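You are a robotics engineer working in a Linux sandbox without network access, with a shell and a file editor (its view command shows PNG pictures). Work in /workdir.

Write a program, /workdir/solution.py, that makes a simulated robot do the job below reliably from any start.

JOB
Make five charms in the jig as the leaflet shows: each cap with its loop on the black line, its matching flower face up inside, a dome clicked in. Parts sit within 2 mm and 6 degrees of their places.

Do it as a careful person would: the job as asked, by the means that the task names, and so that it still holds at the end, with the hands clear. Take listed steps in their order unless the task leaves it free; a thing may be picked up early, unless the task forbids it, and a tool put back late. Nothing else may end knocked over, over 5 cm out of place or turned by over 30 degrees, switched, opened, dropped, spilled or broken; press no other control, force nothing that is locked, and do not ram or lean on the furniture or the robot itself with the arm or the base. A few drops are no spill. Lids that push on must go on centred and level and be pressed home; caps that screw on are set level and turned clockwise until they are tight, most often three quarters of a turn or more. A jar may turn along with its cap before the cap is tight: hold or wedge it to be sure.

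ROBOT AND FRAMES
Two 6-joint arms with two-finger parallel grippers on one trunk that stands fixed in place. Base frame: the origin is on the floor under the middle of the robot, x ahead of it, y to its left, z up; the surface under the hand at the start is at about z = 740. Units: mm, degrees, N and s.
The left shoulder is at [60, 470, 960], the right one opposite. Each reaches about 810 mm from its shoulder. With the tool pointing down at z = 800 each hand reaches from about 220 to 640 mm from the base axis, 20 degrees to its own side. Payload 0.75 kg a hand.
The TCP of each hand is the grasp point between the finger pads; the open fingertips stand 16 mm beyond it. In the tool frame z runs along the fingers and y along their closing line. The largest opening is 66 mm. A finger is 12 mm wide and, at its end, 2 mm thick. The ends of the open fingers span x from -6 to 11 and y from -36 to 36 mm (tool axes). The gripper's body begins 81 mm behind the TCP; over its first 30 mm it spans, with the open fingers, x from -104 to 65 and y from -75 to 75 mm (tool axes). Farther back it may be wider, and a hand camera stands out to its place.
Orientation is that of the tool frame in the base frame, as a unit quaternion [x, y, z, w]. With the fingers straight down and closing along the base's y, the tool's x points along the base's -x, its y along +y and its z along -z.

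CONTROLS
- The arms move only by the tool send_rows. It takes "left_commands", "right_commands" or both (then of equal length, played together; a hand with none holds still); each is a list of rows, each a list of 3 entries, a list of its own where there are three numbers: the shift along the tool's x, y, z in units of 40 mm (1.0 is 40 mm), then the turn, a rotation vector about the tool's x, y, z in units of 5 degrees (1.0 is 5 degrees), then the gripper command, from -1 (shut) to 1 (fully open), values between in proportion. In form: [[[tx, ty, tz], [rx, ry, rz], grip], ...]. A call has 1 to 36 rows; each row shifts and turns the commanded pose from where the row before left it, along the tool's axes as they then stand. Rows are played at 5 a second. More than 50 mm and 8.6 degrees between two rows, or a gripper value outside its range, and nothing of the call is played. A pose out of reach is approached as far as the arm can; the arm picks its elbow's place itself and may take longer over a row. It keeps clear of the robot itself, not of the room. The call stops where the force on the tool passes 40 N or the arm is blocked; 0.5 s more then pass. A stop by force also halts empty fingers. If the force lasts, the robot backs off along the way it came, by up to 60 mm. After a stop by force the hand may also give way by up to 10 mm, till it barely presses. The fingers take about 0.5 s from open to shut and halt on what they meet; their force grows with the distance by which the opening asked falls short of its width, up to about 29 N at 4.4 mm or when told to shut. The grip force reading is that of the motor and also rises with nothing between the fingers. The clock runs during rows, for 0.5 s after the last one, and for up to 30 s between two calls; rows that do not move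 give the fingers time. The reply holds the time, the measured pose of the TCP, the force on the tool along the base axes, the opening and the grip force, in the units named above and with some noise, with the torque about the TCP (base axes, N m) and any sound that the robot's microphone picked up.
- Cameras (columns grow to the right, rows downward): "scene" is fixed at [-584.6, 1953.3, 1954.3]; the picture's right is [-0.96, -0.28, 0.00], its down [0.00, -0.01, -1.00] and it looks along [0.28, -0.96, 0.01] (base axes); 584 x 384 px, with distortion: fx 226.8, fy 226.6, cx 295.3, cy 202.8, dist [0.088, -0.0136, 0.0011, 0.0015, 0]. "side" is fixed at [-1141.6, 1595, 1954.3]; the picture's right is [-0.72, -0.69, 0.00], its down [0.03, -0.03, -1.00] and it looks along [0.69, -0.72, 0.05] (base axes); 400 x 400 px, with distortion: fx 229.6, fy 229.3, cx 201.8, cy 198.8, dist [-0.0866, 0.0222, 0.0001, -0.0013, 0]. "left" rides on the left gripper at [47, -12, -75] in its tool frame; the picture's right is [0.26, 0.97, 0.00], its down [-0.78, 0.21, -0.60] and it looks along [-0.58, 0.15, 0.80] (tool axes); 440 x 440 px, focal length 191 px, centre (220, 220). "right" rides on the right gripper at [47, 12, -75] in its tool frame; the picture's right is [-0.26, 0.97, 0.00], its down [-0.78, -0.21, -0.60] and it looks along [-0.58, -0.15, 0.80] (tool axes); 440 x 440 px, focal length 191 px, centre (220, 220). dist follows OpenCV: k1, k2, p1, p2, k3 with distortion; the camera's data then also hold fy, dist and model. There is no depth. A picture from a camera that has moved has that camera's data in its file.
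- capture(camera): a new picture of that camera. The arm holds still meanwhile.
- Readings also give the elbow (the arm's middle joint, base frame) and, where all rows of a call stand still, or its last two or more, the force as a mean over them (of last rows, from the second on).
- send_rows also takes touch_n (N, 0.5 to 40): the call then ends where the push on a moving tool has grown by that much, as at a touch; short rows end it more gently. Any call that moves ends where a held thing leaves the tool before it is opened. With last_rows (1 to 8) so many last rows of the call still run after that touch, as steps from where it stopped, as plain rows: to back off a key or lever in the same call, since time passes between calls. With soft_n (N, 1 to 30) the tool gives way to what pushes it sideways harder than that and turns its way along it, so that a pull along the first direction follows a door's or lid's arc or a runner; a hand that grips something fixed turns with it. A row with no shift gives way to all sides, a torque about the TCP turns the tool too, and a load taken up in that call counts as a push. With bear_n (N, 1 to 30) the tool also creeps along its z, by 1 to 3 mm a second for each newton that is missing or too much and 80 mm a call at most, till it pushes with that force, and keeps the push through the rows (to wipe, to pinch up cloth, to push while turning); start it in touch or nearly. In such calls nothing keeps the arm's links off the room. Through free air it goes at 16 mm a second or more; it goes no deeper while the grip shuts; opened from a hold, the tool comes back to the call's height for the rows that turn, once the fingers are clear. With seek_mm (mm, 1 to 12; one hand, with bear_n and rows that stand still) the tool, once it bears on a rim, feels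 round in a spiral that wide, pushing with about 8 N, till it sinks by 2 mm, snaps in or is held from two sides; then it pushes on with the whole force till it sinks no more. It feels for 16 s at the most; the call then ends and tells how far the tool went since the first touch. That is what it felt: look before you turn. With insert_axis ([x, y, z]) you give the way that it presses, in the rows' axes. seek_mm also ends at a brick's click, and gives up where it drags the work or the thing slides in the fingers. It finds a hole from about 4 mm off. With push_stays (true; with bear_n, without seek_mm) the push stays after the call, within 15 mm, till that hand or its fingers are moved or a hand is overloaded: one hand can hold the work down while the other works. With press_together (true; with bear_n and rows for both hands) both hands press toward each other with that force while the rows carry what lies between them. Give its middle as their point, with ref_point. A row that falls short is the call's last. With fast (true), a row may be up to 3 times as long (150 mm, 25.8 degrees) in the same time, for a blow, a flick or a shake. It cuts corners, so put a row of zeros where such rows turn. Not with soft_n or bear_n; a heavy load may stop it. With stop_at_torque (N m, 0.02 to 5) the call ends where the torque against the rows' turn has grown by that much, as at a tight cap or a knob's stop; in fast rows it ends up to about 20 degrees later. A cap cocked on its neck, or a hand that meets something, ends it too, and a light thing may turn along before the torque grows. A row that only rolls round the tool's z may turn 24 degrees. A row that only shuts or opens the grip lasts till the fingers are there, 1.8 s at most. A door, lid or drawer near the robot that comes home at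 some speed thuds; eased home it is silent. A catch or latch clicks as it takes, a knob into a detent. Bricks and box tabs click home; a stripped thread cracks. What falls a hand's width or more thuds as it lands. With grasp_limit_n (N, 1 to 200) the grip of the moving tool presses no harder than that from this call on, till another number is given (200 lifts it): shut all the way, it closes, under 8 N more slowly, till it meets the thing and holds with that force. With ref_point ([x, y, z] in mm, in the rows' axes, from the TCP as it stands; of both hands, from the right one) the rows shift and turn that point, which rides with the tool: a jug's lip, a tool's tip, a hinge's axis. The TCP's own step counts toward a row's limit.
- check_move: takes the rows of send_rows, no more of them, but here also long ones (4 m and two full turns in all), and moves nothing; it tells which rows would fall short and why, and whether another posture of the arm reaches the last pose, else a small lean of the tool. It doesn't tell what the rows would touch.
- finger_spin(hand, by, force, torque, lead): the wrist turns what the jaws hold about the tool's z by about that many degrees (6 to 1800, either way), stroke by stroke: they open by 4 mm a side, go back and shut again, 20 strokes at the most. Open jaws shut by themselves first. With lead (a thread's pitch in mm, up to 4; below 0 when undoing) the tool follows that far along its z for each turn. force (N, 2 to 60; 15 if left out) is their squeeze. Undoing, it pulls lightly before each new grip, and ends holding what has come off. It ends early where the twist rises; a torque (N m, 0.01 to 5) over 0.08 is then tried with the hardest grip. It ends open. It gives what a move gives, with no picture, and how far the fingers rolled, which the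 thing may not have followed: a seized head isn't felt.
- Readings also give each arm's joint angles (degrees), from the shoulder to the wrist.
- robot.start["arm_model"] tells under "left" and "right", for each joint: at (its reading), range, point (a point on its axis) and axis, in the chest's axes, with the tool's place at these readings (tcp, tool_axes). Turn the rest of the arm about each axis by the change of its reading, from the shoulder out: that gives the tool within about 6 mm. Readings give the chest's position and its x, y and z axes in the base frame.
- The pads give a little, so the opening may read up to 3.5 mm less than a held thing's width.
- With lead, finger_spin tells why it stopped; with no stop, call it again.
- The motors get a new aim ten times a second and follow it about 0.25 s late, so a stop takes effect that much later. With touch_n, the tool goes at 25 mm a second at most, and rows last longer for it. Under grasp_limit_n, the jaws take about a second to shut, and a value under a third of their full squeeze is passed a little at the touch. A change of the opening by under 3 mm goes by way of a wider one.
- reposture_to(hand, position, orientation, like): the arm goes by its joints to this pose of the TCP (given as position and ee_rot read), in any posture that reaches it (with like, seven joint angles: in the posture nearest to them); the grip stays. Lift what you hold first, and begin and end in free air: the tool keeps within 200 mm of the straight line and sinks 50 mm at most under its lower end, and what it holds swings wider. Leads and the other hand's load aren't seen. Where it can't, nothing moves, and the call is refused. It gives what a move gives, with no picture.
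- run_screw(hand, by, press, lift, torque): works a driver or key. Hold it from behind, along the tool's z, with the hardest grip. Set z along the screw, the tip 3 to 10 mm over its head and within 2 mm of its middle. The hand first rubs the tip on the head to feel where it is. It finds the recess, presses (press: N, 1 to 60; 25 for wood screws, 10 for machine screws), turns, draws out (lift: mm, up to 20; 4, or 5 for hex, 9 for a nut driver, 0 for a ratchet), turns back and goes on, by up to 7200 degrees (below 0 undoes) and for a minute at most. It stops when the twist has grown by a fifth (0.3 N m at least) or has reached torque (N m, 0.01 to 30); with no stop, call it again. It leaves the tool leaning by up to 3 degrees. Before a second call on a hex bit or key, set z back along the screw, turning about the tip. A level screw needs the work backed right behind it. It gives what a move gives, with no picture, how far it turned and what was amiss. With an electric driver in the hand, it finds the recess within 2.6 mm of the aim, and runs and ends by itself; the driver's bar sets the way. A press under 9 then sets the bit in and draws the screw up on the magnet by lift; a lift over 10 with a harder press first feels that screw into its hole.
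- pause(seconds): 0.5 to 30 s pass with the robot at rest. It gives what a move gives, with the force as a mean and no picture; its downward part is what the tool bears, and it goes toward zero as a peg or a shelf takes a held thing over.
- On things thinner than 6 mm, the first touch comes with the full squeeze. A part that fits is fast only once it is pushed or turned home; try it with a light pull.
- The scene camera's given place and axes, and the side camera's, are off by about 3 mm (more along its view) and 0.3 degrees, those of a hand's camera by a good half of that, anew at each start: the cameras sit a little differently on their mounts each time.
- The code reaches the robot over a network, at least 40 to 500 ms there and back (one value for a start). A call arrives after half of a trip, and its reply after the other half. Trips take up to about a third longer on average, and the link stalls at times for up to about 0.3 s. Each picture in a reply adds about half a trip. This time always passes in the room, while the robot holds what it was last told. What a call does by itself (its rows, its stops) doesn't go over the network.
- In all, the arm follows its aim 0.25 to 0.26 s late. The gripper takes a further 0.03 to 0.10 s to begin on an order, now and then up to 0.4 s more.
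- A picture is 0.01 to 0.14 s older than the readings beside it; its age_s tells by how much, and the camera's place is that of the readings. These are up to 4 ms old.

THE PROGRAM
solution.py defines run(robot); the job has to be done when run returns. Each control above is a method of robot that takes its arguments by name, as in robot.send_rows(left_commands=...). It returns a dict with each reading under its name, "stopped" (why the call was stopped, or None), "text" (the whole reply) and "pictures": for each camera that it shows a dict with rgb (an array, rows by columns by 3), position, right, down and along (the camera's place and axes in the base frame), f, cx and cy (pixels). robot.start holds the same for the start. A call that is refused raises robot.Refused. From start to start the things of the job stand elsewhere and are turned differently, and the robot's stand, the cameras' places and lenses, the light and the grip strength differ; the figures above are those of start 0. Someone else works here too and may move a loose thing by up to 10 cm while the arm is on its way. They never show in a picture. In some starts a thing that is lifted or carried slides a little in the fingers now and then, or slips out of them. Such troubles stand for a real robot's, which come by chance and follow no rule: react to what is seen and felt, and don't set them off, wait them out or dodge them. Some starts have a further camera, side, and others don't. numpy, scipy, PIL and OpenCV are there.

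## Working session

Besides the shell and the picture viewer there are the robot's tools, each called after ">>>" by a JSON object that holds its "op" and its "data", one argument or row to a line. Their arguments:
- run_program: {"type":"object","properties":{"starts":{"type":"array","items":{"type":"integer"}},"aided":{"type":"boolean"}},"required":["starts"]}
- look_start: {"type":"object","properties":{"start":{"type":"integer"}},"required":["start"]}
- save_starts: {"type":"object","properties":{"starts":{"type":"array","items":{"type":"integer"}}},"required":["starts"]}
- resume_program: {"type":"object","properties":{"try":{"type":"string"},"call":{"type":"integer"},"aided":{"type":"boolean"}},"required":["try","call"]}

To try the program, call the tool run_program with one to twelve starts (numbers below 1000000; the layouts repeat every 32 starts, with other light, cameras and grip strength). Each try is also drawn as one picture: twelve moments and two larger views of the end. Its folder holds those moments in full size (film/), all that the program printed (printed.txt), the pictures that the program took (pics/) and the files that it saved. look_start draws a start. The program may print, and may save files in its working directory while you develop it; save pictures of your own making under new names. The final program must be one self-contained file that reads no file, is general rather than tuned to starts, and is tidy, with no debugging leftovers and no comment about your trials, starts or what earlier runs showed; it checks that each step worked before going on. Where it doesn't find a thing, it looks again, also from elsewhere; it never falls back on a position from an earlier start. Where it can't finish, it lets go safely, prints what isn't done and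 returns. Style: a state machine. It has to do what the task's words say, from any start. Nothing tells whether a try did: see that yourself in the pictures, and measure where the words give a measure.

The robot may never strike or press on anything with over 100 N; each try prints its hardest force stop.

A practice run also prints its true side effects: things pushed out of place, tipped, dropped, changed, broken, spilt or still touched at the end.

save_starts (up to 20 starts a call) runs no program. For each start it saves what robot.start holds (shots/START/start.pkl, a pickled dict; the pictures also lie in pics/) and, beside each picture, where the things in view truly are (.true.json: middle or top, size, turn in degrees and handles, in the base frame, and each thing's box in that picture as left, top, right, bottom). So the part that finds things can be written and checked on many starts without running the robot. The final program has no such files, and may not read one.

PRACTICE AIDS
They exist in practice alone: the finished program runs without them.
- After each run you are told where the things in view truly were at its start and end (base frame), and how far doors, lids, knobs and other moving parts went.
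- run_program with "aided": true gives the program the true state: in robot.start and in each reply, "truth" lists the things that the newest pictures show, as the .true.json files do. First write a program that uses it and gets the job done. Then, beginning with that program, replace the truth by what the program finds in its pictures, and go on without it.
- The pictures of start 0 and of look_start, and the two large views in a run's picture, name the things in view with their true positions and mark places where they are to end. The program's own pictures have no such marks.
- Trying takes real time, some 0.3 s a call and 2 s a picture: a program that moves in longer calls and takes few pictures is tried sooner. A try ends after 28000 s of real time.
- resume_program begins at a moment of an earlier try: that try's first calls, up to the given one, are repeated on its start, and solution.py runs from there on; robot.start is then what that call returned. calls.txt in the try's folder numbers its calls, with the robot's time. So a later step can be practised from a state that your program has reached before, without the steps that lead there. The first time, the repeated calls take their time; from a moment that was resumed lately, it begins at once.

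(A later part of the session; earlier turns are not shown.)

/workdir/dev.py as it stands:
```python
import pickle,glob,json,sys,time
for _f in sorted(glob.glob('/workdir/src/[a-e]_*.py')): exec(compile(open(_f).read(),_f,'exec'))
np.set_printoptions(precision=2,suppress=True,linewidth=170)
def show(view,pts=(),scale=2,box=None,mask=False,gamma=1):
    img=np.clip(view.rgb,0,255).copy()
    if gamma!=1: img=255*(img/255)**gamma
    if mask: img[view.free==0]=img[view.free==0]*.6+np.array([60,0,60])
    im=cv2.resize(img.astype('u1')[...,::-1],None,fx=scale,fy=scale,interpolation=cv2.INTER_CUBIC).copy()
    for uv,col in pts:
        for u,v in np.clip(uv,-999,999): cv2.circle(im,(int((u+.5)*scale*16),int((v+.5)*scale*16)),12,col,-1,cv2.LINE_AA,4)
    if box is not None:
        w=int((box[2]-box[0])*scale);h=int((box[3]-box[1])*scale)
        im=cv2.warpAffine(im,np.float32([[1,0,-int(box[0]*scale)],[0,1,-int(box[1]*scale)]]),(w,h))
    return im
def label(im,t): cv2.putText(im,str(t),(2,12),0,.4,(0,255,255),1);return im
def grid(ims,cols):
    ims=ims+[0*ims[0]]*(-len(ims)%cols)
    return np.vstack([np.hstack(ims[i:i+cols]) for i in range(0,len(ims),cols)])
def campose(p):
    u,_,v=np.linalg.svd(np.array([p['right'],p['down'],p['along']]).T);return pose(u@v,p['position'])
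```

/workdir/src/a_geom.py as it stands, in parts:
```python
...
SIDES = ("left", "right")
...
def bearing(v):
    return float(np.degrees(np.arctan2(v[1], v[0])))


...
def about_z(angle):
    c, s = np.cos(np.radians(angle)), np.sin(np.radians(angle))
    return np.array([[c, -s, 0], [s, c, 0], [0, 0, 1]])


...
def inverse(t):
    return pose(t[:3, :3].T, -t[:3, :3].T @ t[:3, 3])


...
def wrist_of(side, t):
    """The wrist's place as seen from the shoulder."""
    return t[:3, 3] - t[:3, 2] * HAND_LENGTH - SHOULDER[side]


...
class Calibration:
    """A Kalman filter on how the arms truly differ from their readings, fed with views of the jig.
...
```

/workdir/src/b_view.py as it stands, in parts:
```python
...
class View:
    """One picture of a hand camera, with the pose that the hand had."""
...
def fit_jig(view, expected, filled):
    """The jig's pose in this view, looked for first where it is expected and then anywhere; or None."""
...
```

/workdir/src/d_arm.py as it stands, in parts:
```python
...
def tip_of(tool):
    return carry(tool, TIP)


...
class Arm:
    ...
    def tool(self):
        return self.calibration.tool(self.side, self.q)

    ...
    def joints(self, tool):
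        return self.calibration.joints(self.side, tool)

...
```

>>> {"op": "run_program", "data": {
  "starts": [34,37,54],
  "aided": true
}}

```text
start 34: the program ran to its end; ended at 507 s after 469 calls; force stops 0; side effects: none; picture: runs/010_start34/film.png
truly, at the start (base frame, mm): charm jig middle [386.0, -42.0, 757.0], turned 101.0 degrees; red charm cap middle [538.0, 182.0, 760.0], turned -55.0 degrees; yellow charm cap middle [468.0, 164.0, 760.0], turned -110.0 degrees; yellow flower disc middle [580.0, 95.0, 758.0], turned 160.0 degrees; blue charm cap middle [537.0, 247.0, 760.0], turned -140.0 degrees; blue flower disc middle [580.0, -145.0, 758.0], turned -130.0 degrees; green flower disc middle [580.0, -25.0, 758.0], turned -60.0 degrees; purple charm cap middle [467.0, 230.0, 760.0], turned -30.0 degrees; purple flower disc middle [580.0, 35.0, 758.0], turned 10.0 degrees; charms project board middle [540.0, -25.0, 748.0], turned -90.0 degrees; teal t-shirt middle [559.0, -528.0, 776.0], its own corners (two of the hem, then the upper outer ends) [[555.0, -449.0, 745.0], [563.0, -521.0, 745.0], [461.0, -577.0, 745.0], [636.0, -473.0, 745.0]], the middle of its top edge [536.0, -612.0, 749.0], 20% lying open; shirt basket middle [550.0, -525.0, 765.0], turned -180.0 degrees
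truly, at the end (base frame, mm): charm jig middle [386.0, -42.0, 757.0], turned 101.0 degrees; red flower disc middle [580.0, -85.0, 758.0], turned 90.0 degrees; yellow charm cap middle [468.0, 164.0, 760.0], turned -110.0 degrees; yellow flower disc middle [580.0, 95.0, 758.0], turned 160.0 degrees; blue charm cap middle [537.0, 247.0, 760.0], turned -140.0 degrees; blue flower disc middle [580.0, -145.0, 758.0], turned -130.0 degrees; green flower disc middle [580.0, -25.0, 758.0], turned -60.0 degrees; purple charm cap middle [467.0, 230.0, 760.0], turned -30.0 degrees; purple flower disc middle [580.0, 35.0, 758.0], turned 10.0 degrees; teal t-shirt middle [559.0, -528.0, 776.0], its own corners (two of the hem, then the upper outer ends) [[555.0, -449.0, 745.0], [563.0, -521.0, 745.0], [461.0, -577.0, 745.0], [636.0, -473.0, 745.0]], the middle of its top edge [536.0, -612.0, 749.0], 20% lying open; shirt basket middle [550.0, -525.0, 765.0], turned -180.0 degrees
89, 304, array([ 0.21, -0.66, -0.39,  0.43,  0.14,  0.04]))
right err [0.19 1.16 1.42] (0.87, 219, array([-0.15, -0.75,  0.04,  0.29, -0.08, -0.04]))
right err [ 0.41 -1.67  0.45] (0.9, 354, array([ 0.24, -0.02, -0.41, -0.3 ,  0.13, -0.03]))
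right err [ 0.54  1.27 -0.46] (0.9, 375, array([-0.25,  0.14,  0.02, -0.76,  0.04, -0.02]))
right err [-0.21 -1.54 -1.94] (0.8, 170, array([-0.27, -0.14,  1.02,  0.37,  0.23, -0.01]))
right err [0.31 0.64 1.19] (0.94, 264, array([-0.04,  0.04,  0.06, -0.1 , -0.07,  0.01]))
right err [-0.37  1.01  0.49] (0.76, 318, array([-0.13,  0.03,  0.2 ,  0.15,  0.01, -0.05]))
right err [-0.86  0.98 -1.14] (0.9, 335, array([-0.29,  0.05, -0.12,  0.29,  0.08, -0.  ]))
settle False [0.72 0.07 1.41] [1.33 0.67 0.17] 9.9
settle True [3.41 0.33 3.29] [-0.22  0.16 -0.35] 4.1
settle True [ 1.7   0.18 -2.51] [ 0.01  0.23 -0.8 ] 4.1
settle True [ 1.22 -0.43  0.46] [ 0.52 -0.04  0.09] 6.0
settle False [-0.8   3.47 -2.37] [-1.21 -0.15  0.33] 10.1
settle True [-0.16 -0.1   3.08] [-0.01  0.44 -0.75] 7.1
settle True [-0.29 -0.41 -0.09] [-0.29 -0.41 -0.09] 0.0
settle True [-1.28 -3.31 -1.86] [ 0.23 -0.11 -0.43] 8.1
settle True [-1.03  0.92 -0.19] [0.11 0.57 0.41] 1.1
settle True [0.44 0.24 0.85] [0.44 0.24 0.85] 0.0
settle True [ 3.02  0.26 -1.37] [ 0.59 -0.12  0.29] 2.3
settle True [ 0.95 -1.07  1.57] [0.49 0.18 0.33] 8.1
settle True [-0.09 -0.56 -1.1 ] [-0.13 -0.4  -0.35] 2.0
settle False [-1.91  2.57  0.74] [-0.51 -0.56 -2.22] 10.0
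settle True [-0.52 -1.04 -2.17] [-0.06  0.41  0.89] 5.1
settle True [1.09 0.83 1.16] [-0.06 -0.44 -0.67] 3.0
settle True [-1.46 -2.03 -3.26] [ 0.45 -0.   -0.18] 3.1
settle True [1.32 1.71 0.22] [-0.18  0.24 -0.39] 1.2
settle True [ 0.31 -0.08 -0.58] [ 0.31 -0.08 -0.58] 0.0
settle False [-2.38 -1.01  2.6 ] [-0.37 -1.24  0.79] 10.3
settle True [ 1.38 -1.1  -2.23] [-0.24 -0.29 -0.28] 1.1
settle True [0.33 0.53 2.47] [ 0.28  0.45 -0.34] 1.0
settle True [-0.2   0.35  2.73] [-0.33 -0.09 -0.24] 6.1
settle True [ 0.38 -0.08 -2.46] [-0.02  0.37  0.4 ] 6.1
{1: array([ 0.2 ,  0.28,  0.42,  0.42, -0.16, -0.08]), -1: array([-0.39, -1.14, -0.13,  0.36, -0.25, -0.48])}
[-0.05 -0.11  0.38 -1.78  1.77  1.37 -0.11  0.09  0.06 -0.64  0.05 -0.29 -0.22  0.31 -0.01  0.18 -0.01  2.44  0.55 -0.6  -4.7  -0.61 -0.89 -0.06 -0.1  -0.04  0.66 -0.03
 -0.31  0.22  0.3   0.02  0.01 -0.01  0.    0.    0.    0.    0.    0.  ] [[ -0.21  -0.97  -0.1  382.82]
 [  0.98  -0.21  -0.   -38.43]
 [ -0.02  -0.1    1.   768.14]
 [  0.     0.     0.     1.  ]]

start 37: the program ran to its end; ended at 554 s after 472 calls; force stops 0; side effects: none; picture: runs/010_start37/film.png
truly, at the start (base frame, mm): charm jig middle [424.0, -73.0, 758.0], turned -41.0 degrees; red charm cap middle [588.0, 132.0, 760.0], turned -55.0 degrees; yellow charm cap middle [518.0, 114.0, 760.0], turned -110.0 degrees; yellow flower disc middle [630.0, 45.0, 758.0], turned 160.0 degrees; blue charm cap middle [587.0, 197.0, 760.0], turned -140.0 degrees; blue flower disc middle [630.0, -195.0, 758.0], turned -130.0 degrees; green charm cap middle [518.0, 240.0, 760.0], turned -75.0 degrees; purple charm cap middle [517.0, 180.0, 760.0], turned -30.0 degrees; purple flower disc middle [630.0, -15.0, 758.0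], turned 10.0 degrees; glass dome middle [515.0, -389.0, 761.0], turned 90.0 degrees; charms project board middle [590.0, -75.0, 748.0], turned -90.0 degrees; teal t-shirt middle [609.0, -578.0, 776.0], its own corners (two of the hem, then the upper outer ends) [[605.0, -499.0, 745.0], [613.0, -571.0, 745.0], [511.0, -627.0, 745.0], [686.0, -523.0, 745.0]], the middle of its top edge [586.0, -662.0, 749.0], 20% lying open; shirt basket middle [600.0, -575.0, 765.0], turned -180.0 degrees
truly, at the end (base frame, mm): charm jig middle [424.0, -73.0, 758.0], turned -41.0 degrees; red flower disc middle [630.0, -135.0, 758.0], turned 90.0 degrees; yellow flower disc middle [630.0, 45.0, 758.0], turned 160.0 degrees; blue flower disc middle [630.0, -195.0, 758.0], turned -130.0 degrees; green charm cap middle [518.0, 240.0, 760.0], turned -75.0 degrees; green flower disc middle [630.0, -75.0, 758.0], turned -60.0 degrees; purple flower disc middle [630.0, -15.0, 758.0], turned 10.0 degrees; glass dome middle [585.0, -280.0, 761.0], turned 90.0 degrees; glass dome middle [585.0, -350.0, 761.0], turned 90.0 degrees; teal t-shirt middle [609.0, -578.0, 776.0], its own corners (two of the hem, then the upper outer ends) [[605.0, -499.0, 745.0], [613.0, -571.0, 745.0], [511.0, -627.0, 745.0], [686.0, -523.0, 745.0]], the middle of its top edge [586.0, -662.0, 749.0], 20% lying open; shirt basket middle [600.0, -575.0, 765.0], turned -180.0 degrees
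 ,  0.33,  0.08, -1.25, -0.18,  0.09]))
right err [-0.22  0.44 -1.87] (0.92, 220, array([ 0.1 , -0.27, -0.3 ,  0.59, -0.14, -0.04]))
right err [ 0.37  0.25 -0.31] (0.96, 392, array([ 0.07, -0.49, -0.91,  0.01, -0.04,  0.04]))
right err [0.47 0.48 0.16] (0.97, 292, array([ 0.1 , -0.04, -0.3 , -0.4 , -0.06,  0.04]))
right err [0.11 0.51 1.76] (0.7, 234, array([ 0.24, -0.2 ,  0.7 , -0.45, -0.53,  0.28]))
right err [-0.22  1.1   0.11] (0.83, 219, array([-0.04,  0.47,  0.03, -0.3 , -0.57, -0.08]))
right err [ 0.61  0.01 -0.22] (0.96, 261, array([ 0.08,  0.35,  0.09, -0.92, -0.23,  0.03]))
right err [-0.   -0.67 -2.75] (0.91, 257, array([-0.19,  0.06, -0.75,  0.35,  0.06,  0.1 ]))
settle True [ 1.53 -0.09  2.08] [-0.28  0.31  0.27] 5.4
settle True [-0.86  0.81  3.24] [-0.23 -0.51  0.4 ] 5.6
settle True [ 0.25  0.31 -0.92] [ 0.46  0.   -0.65] 2.4
settle True [-0.36 -1.56  0.12] [ 0.13  0.02 -0.6 ] 6.4
settle True [2.1  0.61 0.78] [ 0.02 -0.22  0.01] 5.7
settle True [-0.32 -0.35 -2.68] [ 0.17 -0.42 -0.83] 5.6
settle True [1.56 0.58 0.78] [ 0.35 -0.16 -0.07] 3.3
settle True [ 0.52 -2.9  -0.04] [-0.17 -0.52  0.17] 2.4
settle False [ 0.97 -0.4  -0.54] [ 0.83  0.74 -0.59] 10.9
settle True [ 0.05 -1.06 -0.28] [-0.04 -0.18  0.38] 2.1
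settle True [-0.06 -2.01 -0.26] [-0.22 -0.54 -0.14] 2.4
settle True [-0.02 -0.89 -0.81] [-0.33  0.21 -0.66] 2.4
settle True [ 0.43 -0.52  0.59] [ 0.29 -0.34  0.76] 8.5
settle True [3.19 2.53 3.72] [ 0.48  0.05 -0.41] 2.4
settle True [-2.59 -2.27 -4.01] [ 0.43  0.06 -0.34] 4.6
settle True [ 1.05 -0.74 -0.56] [-0.11 -0.2  -0.53] 6.4
settle False [ 0.7   1.99 -2.38] [0.27 0.76 0.15] 11.0
settle True [-1.13 -0.11  0.87] [ 0.35  0.28 -0.2 ] 4.7
settle True [ 0.71 -1.07  0.09] [-0.48 -0.25 -0.42] 3.2
settle True [-1.74  3.63  0.02] [-0.07 -0.01  0.52] 3.5
settle True [ 1.47 -2.09  1.34] [ 0.23 -0.24 -0.04] 2.4
settle True [ 0.72 -0.49 -0.41] [-0.14  0.54  0.4 ] 8.5
settle True [-0.77  4.07  2.91] [-0.33 -0.07  0.63] 6.7
settle False [ 1.2  -0.15 -2.99] [-0.93 -0.41  0.58] 11.0
{1: array([ 0.15,  0.05,  0.7 ,  0.73, -0.34, -0.03]), -1: array([-0.46, -1.2 ,  0.06,  0.56, -0.32, -0.68])}
[ 1.27  0.29 -0.09 -4.35 -1.69  0.54  0.32  0.17 -0.05  0.08 -0.61  0.04 -0.02  0.32  0.25 -0.22 -0.01 -1.45  0.35 -0.44  4.67 -1.6   1.11 -0.06  0.01  0.21 -0.03  0.64
  0.1  -0.05 -0.47 -0.36  0.13  0.01  0.    0.    0.    0.    0.    0.  ] [[  0.76   0.65  -0.04 429.88]
 [ -0.65   0.76   0.01 -69.83]
 [  0.04   0.02   1.   767.18]
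 [  0.     0.     0.     1.  ]]

start 54: the program ran to its end; ended at 647 s after 494 calls; force stops 0; side effects: none; picture: runs/010_start54/film.png
truly, at the start (base frame, mm): charm jig middle [377.0, -38.0, 757.0], turned -71.0 degrees; red charm cap middle [538.0, 182.0, 760.0], turned -55.0 degrees; red flower disc middle [580.0, -85.0, 758.0], turned 90.0 degrees; yellow charm cap middle [468.0, 164.0, 760.0], turned -110.0 degrees; yellow flower disc middle [580.0, 95.0, 758.0], turned 160.0 degrees; blue charm cap middle [537.0, 247.0, 760.0], turned -140.0 degrees; blue flower disc middle [580.0, -145.0, 758.0], turned -130.0 degrees; green charm cap middle [468.0, 290.0, 760.0], turned -75.0 degrees; green flower disc middle [580.0, -25.0, 758.0], turned -60.0 degrees; purple charm cap middle [467.0, 230.0, 760.0], turned -30.0 degrees; purple flower disc middle [580.0, 35.0, 758.0], turned 10.0 degrees; charms project board middle [540.0, -25.0, 748.0], turned -90.0 degrees
truly, at the end (base frame, mm): charm jig middle [377.0, -38.0, 757.0], turned -71.0 degrees; red flower disc middle [580.0, -85.0, 758.0], turned 90.0 degrees; yellow charm cap middle [468.0, 164.0, 760.0], turned -110.0 degrees; yellow flower disc middle [580.0, 95.0, 758.0], turned 160.0 degrees; blue flower disc middle [580.0, -145.0, 758.0], turned -130.0 degrees; green flower disc middle [580.0, -25.0, 758.0], turned -60.0 degrees; purple flower disc middle [580.0, 35.0, 758.0], turned 10.0 degrees; teal t-shirt middle [559.0, -528.0, 776.0], its own corners (two of the hem, then the upper outer ends) [[555.0, -449.0, 745.0], [563.0, -521.0, 745.0], [461.0, -577.0, 745.0], [636.0, -473.0, 745.0]], the middle of its top edge [536.0, -612.0, 749.0],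 20% lying open; shirt basket middle [550.0, -525.0, 765.0], turned -180.0 degrees; charms project board middle [540.0, -25.0, 748.0], turned -90.0 degrees
5] (0.88, 296, array([ 0.06,  1.07, -0.11,  0.15, -0.41,  0.05]))
right err [ 0.87  0.28 -1.  ] (0.95, 300, array([-0.37, -0.36,  0.29,  0.2 , -0.02,  0.05]))
right err [-0.13  0.27  0.62] (0.89, 281, array([-0.68,  0.11,  0.41, -0.13, -0.01,  0.12]))
right err [-1.2  -0.47  1.73] (0.98, 391, array([-0.02, -0.08, -0.6 ,  0.58,  0.02, -0.03]))
right err [-0.9  -0.32 -0.14] (1.0, 396, array([ 0.2 ,  0.08, -0.51,  0.69, -0.08, -0.04]))
right err [-0.56 -0.29 -0.83] (0.95, 172, array([ 0.62,  0.34,  1.02,  0.25, -0.23,  0.08]))
right err [0.59 0.28 0.04] (0.98, 276, array([-0.15,  0.66, -0.01, -0.84,  0.3 , -0.05]))
right err [ 0.49  0.6  -1.93] (0.99, 270, array([ 0.21,  0.  , -0.5 ,  0.38,  0.04, -0.04]))
settle True [0.21 0.9  1.8 ] [0.02 0.4  0.3 ] 1.2
settle True [-1.85  0.55  0.15] [0.25 0.05 0.65] 4.0
settle False [2.7  0.05 2.28] [-1.35  0.35  0.03] 12.6
settle False [0.93 0.07 0.96] [-0.36  0.85  0.26] 12.0
settle True [-3.01  2.88  0.19] [ 0.22  0.3  -0.23] 10.1
settle True [ 3.34  1.78 -0.61] [0.15 0.27 0.7 ] 6.6
settle True [0.04 0.51 1.74] [-0.45  0.1   0.34] 1.2
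settle True [ 1.59 -1.75  3.22] [-0.27 -0.52 -0.09] 7.7
settle True [-2.19  0.31  0.12] [ 0.58 -0.04  0.49] 2.9
settle True [1.51 0.28 1.27] [ 0.49  0.1  -0.34] 10.9
settle True [-1.43 -1.02 -3.26] [0.13 0.39 0.38] 2.9
settle True [-1.28 -0.95  1.61] [-0.24 -0.02 -0.02] 2.9
settle True [-0.53 -0.48  0.23] [-0.1  -0.35 -0.78] 3.7
settle True [ 2.92  1.82 -1.15] [-0.28 -0.2  -0.88] 4.0
settle True [-2.16  0.33 -1.43] [ 0.   -0.24 -0.82] 7.8
settle True [ 0.23  0.07 -0.3 ] [ 0.23  0.07 -0.3 ] 0.0
settle True [-1.04 -1.84  2.21] [0.2  0.51 0.46] 11.3
settle True [1.15 0.18 0.15] [ 0.19 -0.56 -0.31] 1.7
settle True [-1.78  0.99 -0.87] [0.09 0.53 0.59] 6.0
settle True [ 0.8  -1.14 -0.72] [-0.32  0.38  0.7 ] 2.9
settle True [-2.53  0.84  2.5 ] [-0.36 -0.4  -0.61] 8.9
settle True [-0.31 -0.88 -0.03] [-0.1   0.29 -0.83] 3.9
settle True [-0.39 -2.41 -1.61] [0.   0.58 0.03] 9.0
settle True [3.2  2.15 0.05] [ 0.36 -0.32 -0.32] 5.3
{1: array([ 0.27,  0.04,  1.08,  0.05, -0.36,  0.33]), -1: array([-0.21, -1.25,  0.27, -0.03, -0.41, -0.39])}
[-0.4  -0.06  0.96  0.11 -0.67  0.8  -0.08 -0.   -0.06  0.61 -0.71  0.12 -0.05  0.25  0.2  -0.11 -0.01 -0.22  0.55 -0.64  1.46  0.1   1.31  0.19  0.02 -0.02 -0.54  0.64
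 -0.09  0.11 -0.49  0.08 -0.06  0.01  0.    0.    0.    0.    0.    0.  ] [[  0.33   0.94  -0.07 377.03]
 [ -0.94   0.33   0.01 -38.03]
 [  0.03   0.06   1.   766.43]
 [  0.     0.     0.     1.  ]]
```

```bash
cd /workdir; cat > t1.py <<'E'
exec(open('dev.py').read())
def mk(l,cal):
    return View(dict(rgb=l['rgb'],f=191,cx=220,cy=220),cal.tool(l['side'],l['q']),l['mount'],l['w'],np.ones(3))
for s in (34,37,54):
    D=pickle.load(open(f'runs/010_start{s}/log.pkl','rb'));cal=Calibration();cal.state=D['cal'];J=D['jigpose']
    for side in SIDES:
        E=[];Q=[];W=[];DQ=[];S=[]
        for l in D['log']:
            if l['side']==side and l['tag']=='small':
                v=mk(l,cal);f=fit_jig(v,J,());T=J@inverse(f.pose)@v.tool;S.append(f.support)
                h=bearing(wrist_of(side,T));E.append(about_z(-h)@(tip_of(T)-tip_of(v.tool)));Q.append(l['q']);W.append(l['way']);DQ.append(np.r_[cal.joints(side,T)-l['q']]);l['lag']=l['aim']-l['q']
        E,Q,W,DQ=map(np.array,(E,Q,W,DQ));G=np.array([l['lag'] for l in D['log'] if l['side']==side and l['tag']=='small'])
        print(s,side,'sup',np.round(min(S),2),'tip err mean',E.mean(0),'std(rad,tan,z)',E.std(0),'dq std',DQ.std(0))
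        print('    corr way',np.array([np.polyfit(W[:,j],DQ[:,j],1)[0] for j in range(6)]),'vs q',np.array([np.polyfit(Q[:,j],DQ[:,j],1)[0] for j in range(6)]),'lag std',G.std(0))
E
python3 t1.py
```

```text
34 left sup 0.93 tip err mean [0.04 0.47 0.12] std(rad,tan,z) [0.13 0.09 0.1 ] dq std [0.02 0.05 0.1  0.03 0.06 0.03]
    corr way [-0.01  0.02  0.01  0.01  0.01  0.  ] vs q [-0.05 -0.03 -0.03 -0.03 -0.   -0.01] lag std [0.2  0.18 0.49 0.19 0.32 0.11]
34 right sup 0.87 tip err mean [ 0.33 -0.39 -0.03] std(rad,tan,z) [0.13 0.12 0.1 ] dq std [0.02 0.05 0.11 0.03 0.12 0.04]
    corr way [-0.   -0.02  0.03 -0.    0.01 -0.  ] vs q [-0.02  0.07  0.08 -0.01  0.04 -0.01] lag std [0.22 0.7  0.25 0.14 0.27 0.08]
37 left sup 0.95 tip err mean [ 0.34  0.27 -0.05] std(rad,tan,z) [0.12 0.12 0.1 ] dq std [0.02 0.04 0.09 0.04 0.06 0.03]
    corr way [-0.01  0.03  0.02 -0.01  0.02 -0.  ] vs q [-0.03 -0.01 -0.   -0.02  0.   -0.02] lag std [0.17 0.2  0.43 0.15 0.32 0.11]
37 right sup 0.88 tip err mean [0.02 0.32 0.47] std(rad,tan,z) [0.12 0.11 0.1 ] dq std [0.01 0.04 0.07 0.01 0.06 0.02]
    corr way [-0.   -0.01 -0.01  0.   -0.   -0.  ] vs q [-0.01 -0.02 -0.02 -0.   -0.03 -0.01] lag std [0.2  0.56 0.23 0.16 0.25 0.16]
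54 left sup 0.95 tip err mean [ 0.05  0.38 -0.03] std(rad,tan,z) [0.1  0.11 0.15] dq std [0.01 0.03 0.07 0.03 0.05 0.02]
    corr way [-0.01  0.03  0.01 -0.01  0.   -0.01] vs q [-0.06  0.02  0.02 -0.    0.   -0.02] lag std [0.18 0.15 0.31 0.15 0.33 0.09]
54 right sup 0.95 tip err mean [0.07 0.15 0.41] std(rad,tan,z) [0.1  0.13 0.13] dq std [0.02 0.05 0.1  0.06 0.12 0.05]
    corr way [-0.01  0.   -0.01  0.   -0.01 -0.02] vs q [-0.05  0.    0.05 -0.06  0.07 -0.07] lag std [0.16 0.65 0.23 0.17 0.25 0.16]/workdir/t1.py:14: RankWarning: Polyfit may be poorly conditioned
  print('    corr way',np.array([np.polyfit(W[:,j],DQ[:,j],1)[0] for j in range(6)]),'vs q',np.array([np.polyfit(Q[:,j],DQ[:,j],1)[0] for j in range(6)]),'lag std',G.std(0))
/workdir/t1.py:14: RankWarning: Polyfit may be poorly conditioned
  print('    corr way',np.array([np.polyfit(W[:,j],DQ[:,j],1)[0] for j in range(6)]),'vs q',np.array([np.polyfit(Q[:,j],DQ[:,j],1)[0] for j in range(6)]),'lag std',G.std(0))
/workdir/t1.py:14: RankWarning: Polyfit may be poorly conditioned
  print('    corr way',np.array([np.polyfit(W[:,j],DQ[:,j],1)[0] for j in range(6)]),'vs q',np.array([np.polyfit(Q[:,j],DQ[:,j],1)[0] for j in range(6)]),'lag std',G.std(0))
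```

```bash
cd /workdir && ls && wc -l src/* && cat src/a_geom.py
```

```text
base.py
cal1.pkl
dev.py
dump.py
exp.py
mont.py
mount.pkl
pics
runs
shots
solution.py
src
start0
t1.py
t_fing.py
t_jig.py
t_kin.py
v
vis0.py
  220 src/a_geom.py
  274 src/b_view.py
  154 src/d_arm.py
  648 total
"""Makes five bottle-cap charms in the jig, in the order of the leaflet.

The arms are soft and read their own pose only roughly, so every pick and placement is steered by the
hand cameras: models of the fingers, the jig and the parts are fitted to edges in the pictures.
Units: mm, degrees, N. A pose is a 4 x 4 matrix in the base frame.
"""
import itertools
from dataclasses import dataclass, field

import cv2
import numpy as np

SIDES = ("left", "right")
COLOURS = ("red", "yellow", "blue", "green", "purple")  # pockets 1 to 5


# ---------------------------------------------------------------------------- geometry

def unit(v):
    v = np.asarray(v, float)
    return v / np.maximum(np.linalg.norm(v, axis=-1, keepdims=True), 1e-12)


def norm(v):
    return float(np.linalg.norm(v))


def wrap(angle):
    return (angle + 180.0) % 360.0 - 180.0


def bearing(v):
    return float(np.degrees(np.arctan2(v[1], v[0])))


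def angle_between(a, b):
    return float(np.degrees(np.arccos(np.clip(unit(a) @ unit(b), -1, 1))))


def turn(vector):
    """The rotation matrix of a rotation vector."""
    return cv2.Rodrigues(np.radians(np.asarray(vector, float)))[0]


def turn_vector(rotation):
    return np.degrees(cv2.Rodrigues(np.ascontiguousarray(rotation[:3, :3]))[0].ravel())


def about_y(angle):
    c, s = np.cos(np.radians(angle)), np.sin(np.radians(angle))
    return np.array([[c, 0, s], [0, 1, 0], [-s, 0, c]])


def about_z(angle):
    c, s = np.cos(np.radians(angle)), np.sin(np.radians(angle))
    return np.array([[c, -s, 0], [s, c, 0], [0, 0, 1]])


def from_quaternion(q):
    q = unit(q)
    return turn(unit(q[:3]) * np.degrees(2 * np.arctan2(norm(q[:3]), q[3])))


def pose(rotation=None, position=(0, 0, 0)):
    result = np.eye(4)
    if rotation is not None:
        result[:3, :3] = rotation
    result[:3, 3] = position
    return result


def inverse(t):
    return pose(t[:3, :3].T, -t[:3, :3].T @ t[:3, 3])


def carry(t, points):
    """Points given in the frame t, in the frame that t is given in."""
    return np.asarray(points, float) @ t[:3, :3].T + t[:3, 3]


def shifted(t, by):
    return pose(t[:3, :3], t[:3, 3] + by)


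def varied(t, change):
    """t shifted by change[:3] and turned by change[3:], both in its own axes."""
    return t @ pose(turn(change[3:]), change[:3])


def difference(a, b):
    """The change that varies a into b."""
    d = inverse(a) @ b
    return np.r_[d[:3, 3], turn_vector(d)]


def tilt_of(t):
    return angle_between(t[:3, 2], (0, 0, 1))


def flat_distance(a, b):
    return float(np.hypot(a[0] - b[0], a[1] - b[1]))


def leaning(heading, lean):
    """Tool axes with the fingers down, tipped by lean toward heading; the closing line stays level."""
    return about_z(heading) @ about_y(180.0 - lean)


def heading_of(t):
    return wrap(bearing(t[:3, 1]) - 90.0)


# ---------------------------------------------------------------------------- the robot's build

SHOULDER = {"left": np.array([60.0, 470.0, 960.0]), "right": np.array([60.0, -470.0, 960.0])}
MIRROR = {"left": -1.0, "right": 1.0}
UPPER_ARM, FOREARM, HAND_LENGTH = np.array([59.6, 0.0, 300.0]), 300.0, 199.75
WRIST_REACH = 594.0
TIP = np.array([3.9, 0.0, 15.6])  # middle between the fingertips' end edges, tool frame
TIP_HALF_WIDTH = 5.1
FULL_OPENING = 66.0
CAMERA_MOUNT = {
    "left": pose(about_z(165.18) @ about_y(36.61) @ about_z(-90.03), (47.35, -12.45, -75.7)),
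    "right": pose(about_z(-165.13) @ about_y(36.64) @ about_z(-90.01), (47.3, 12.55, -76.0)),
}


def tool_at(side, q):
    """The tool's pose at the six joint angles q, by the nominal build."""
    m = MIRROR[side]
    upper = about_z(m * q[0]) @ about_y(q[1])
    fore = upper @ about_y(q[2])
    hand = fore @ about_z(m * q[3]) @ about_y(q[4]) @ about_z(m * q[5])
    return pose(hand, SHOULDER[side] + upper @ UPPER_ARM + fore[:, 2] * FOREARM + hand[:, 2] * HAND_LENGTH)


def wrist_of(side, t):
    """The wrist's place as seen from the shoulder."""
    return t[:3, 3] - t[:3, 2] * HAND_LENGTH - SHOULDER[side]


def joints_at(side, t):
    """The inverse of tool_at, with the elbow up and the wrist bent down."""
    m, wrist, upper = MIRROR[side], wrist_of(side, t), norm(UPPER_ARM)
    crook = np.degrees(np.arctan2(UPPER_ARM[0], UPPER_ARM[2]))
    bend = np.arccos(np.clip((wrist @ wrist - upper ** 2 - FOREARM ** 2) / (2 * upper * FOREARM), -1, 1))
    slope = np.arctan2(np.hypot(*wrist[:2]), wrist[2]) - np.arctan2(FOREARM * np.sin(bend), upper + FOREARM * np.cos(bend))
    swing, shoulder, elbow = bearing(wrist), np.degrees(slope) - crook, np.degrees(bend) + crook
    w = (about_z(swing) @ about_y(shoulder + elbow)).T @ t[:3, :3]
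    roll, pitch, spin = np.degrees([np.arctan2(w[1, 2], w[0, 2]), np.arccos(np.clip(w[2, 2], -1, 1)),
                                    np.arctan2(w[2, 1], -w[2, 0])])
    return np.array([m * swing, shoulder, elbow, m * roll, pitch, m * spin])


class Calibration:
    """A Kalman filter on how the arms truly differ from their readings, fed with views of the jig.

    Each arm has six joint offsets, two sags, a shift of its base and a shift and turn of its hand;
    the last six states are the jig's pose.
    """
    SPREAD = np.r_[1.5, 1.5, 1.5, 4.0, 2.0, 3.0, 0.6, 0.6, [1.0] * 3, [0.6] * 3, [0.3] * 3]
    NOISE = np.r_[[0.5] * 3, [0.2] * 3]
    JIG_SPREAD = np.r_[[50.0] * 3, [15.0] * 3]

    def __init__(self):
        n = len(self.SPREAD)
        self.block = {"left": slice(0, n), "right": slice(n, 2 * n)}
        self.state = np.zeros(2 * n + 6)
        self.covariance = np.diag(np.r_[self.SPREAD, self.SPREAD, self.JIG_SPREAD] ** 2)
        self.jig = None

    @staticmethod
    def _slack(errors, q):
        fore, upper = np.sin(np.radians([q[1] + q[2], q[1] + 11.0]))
        return errors[:6] + [0, errors[6] * (upper + fore - 1.6), errors[7] * (fore - 0.9), 0, 0, 0]

    def tool(self, side, q, state=None):
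        """Where the tool truly is when the joints read q."""
        e = (self.state if state is None else state)[self.block[side]]
        return varied(shifted(tool_at(side, q + self._slack(e, q)), e[8:11]), e[11:17])

    def joints(self, side, t):
        """What the joints read when the tool truly is at t."""
        e = self.state[self.block[side]]
        q = joints_at(side, shifted(t @ inverse(varied(np.eye(4), e[11:17])), -e[8:11]))
        return q - self._slack(e, q - e[:6])

    def forget_jig(self, rough):
        """Starts the jig's pose afresh, because it was first found or has been moved."""
        self.jig = rough
        self.covariance[-6:] = 0
        self.covariance[:, -6:] = 0
        self.covariance[-6:, -6:] = np.diag(self.JIG_SPREAD ** 2)

    def _expectation(self, side, q, seen, state):
        def misfit(s):
            return difference(seen, inverse(self.tool(side, q, s)) @ varied(self.jig, s[-6:]))
        value, slope = misfit(state), np.zeros((6, len(state)))
        for i in itertools.chain(range(len(state))[self.block[side]], range(len(state))[-6:]):
            slope[:, i] = (misfit(state + 0.01 * np.eye(len(state))[i]) - value) / 0.01
        return value, slope

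    def learn(self, side, q, seen, covariance):
        """Takes in the jig's pose as seen in the tool frame."""
        lever = np.eye(6)
        lever[:3, 3:] = np.cross(np.eye(3), inverse(seen)[:3, 3]).T * -np.pi / 180
        noise = covariance + lever @ np.diag(self.NOISE ** 2) @ lever.T
        state = self.state
        for attempt in range(3):
            value, slope = self._expectation(side, q, seen, state)
            spread = slope @ self.covariance @ slope.T + noise
            if attempt == 0 and value @ np.linalg.solve(spread, value) > 60:
                self.forget_jig(self.tool(side, q) @ seen)
                continue
            gain = self.covariance @ slope.T @ np.linalg.inv(spread)
            state = self.state - gain @ (value + slope @ (self.state - state))
        self.covariance = self.covariance - gain @ spread @ gain.T
        self.jig = varied(self.jig, state[-6:])
        self.state = np.r_[state[:-6], np.zeros(6)]
```

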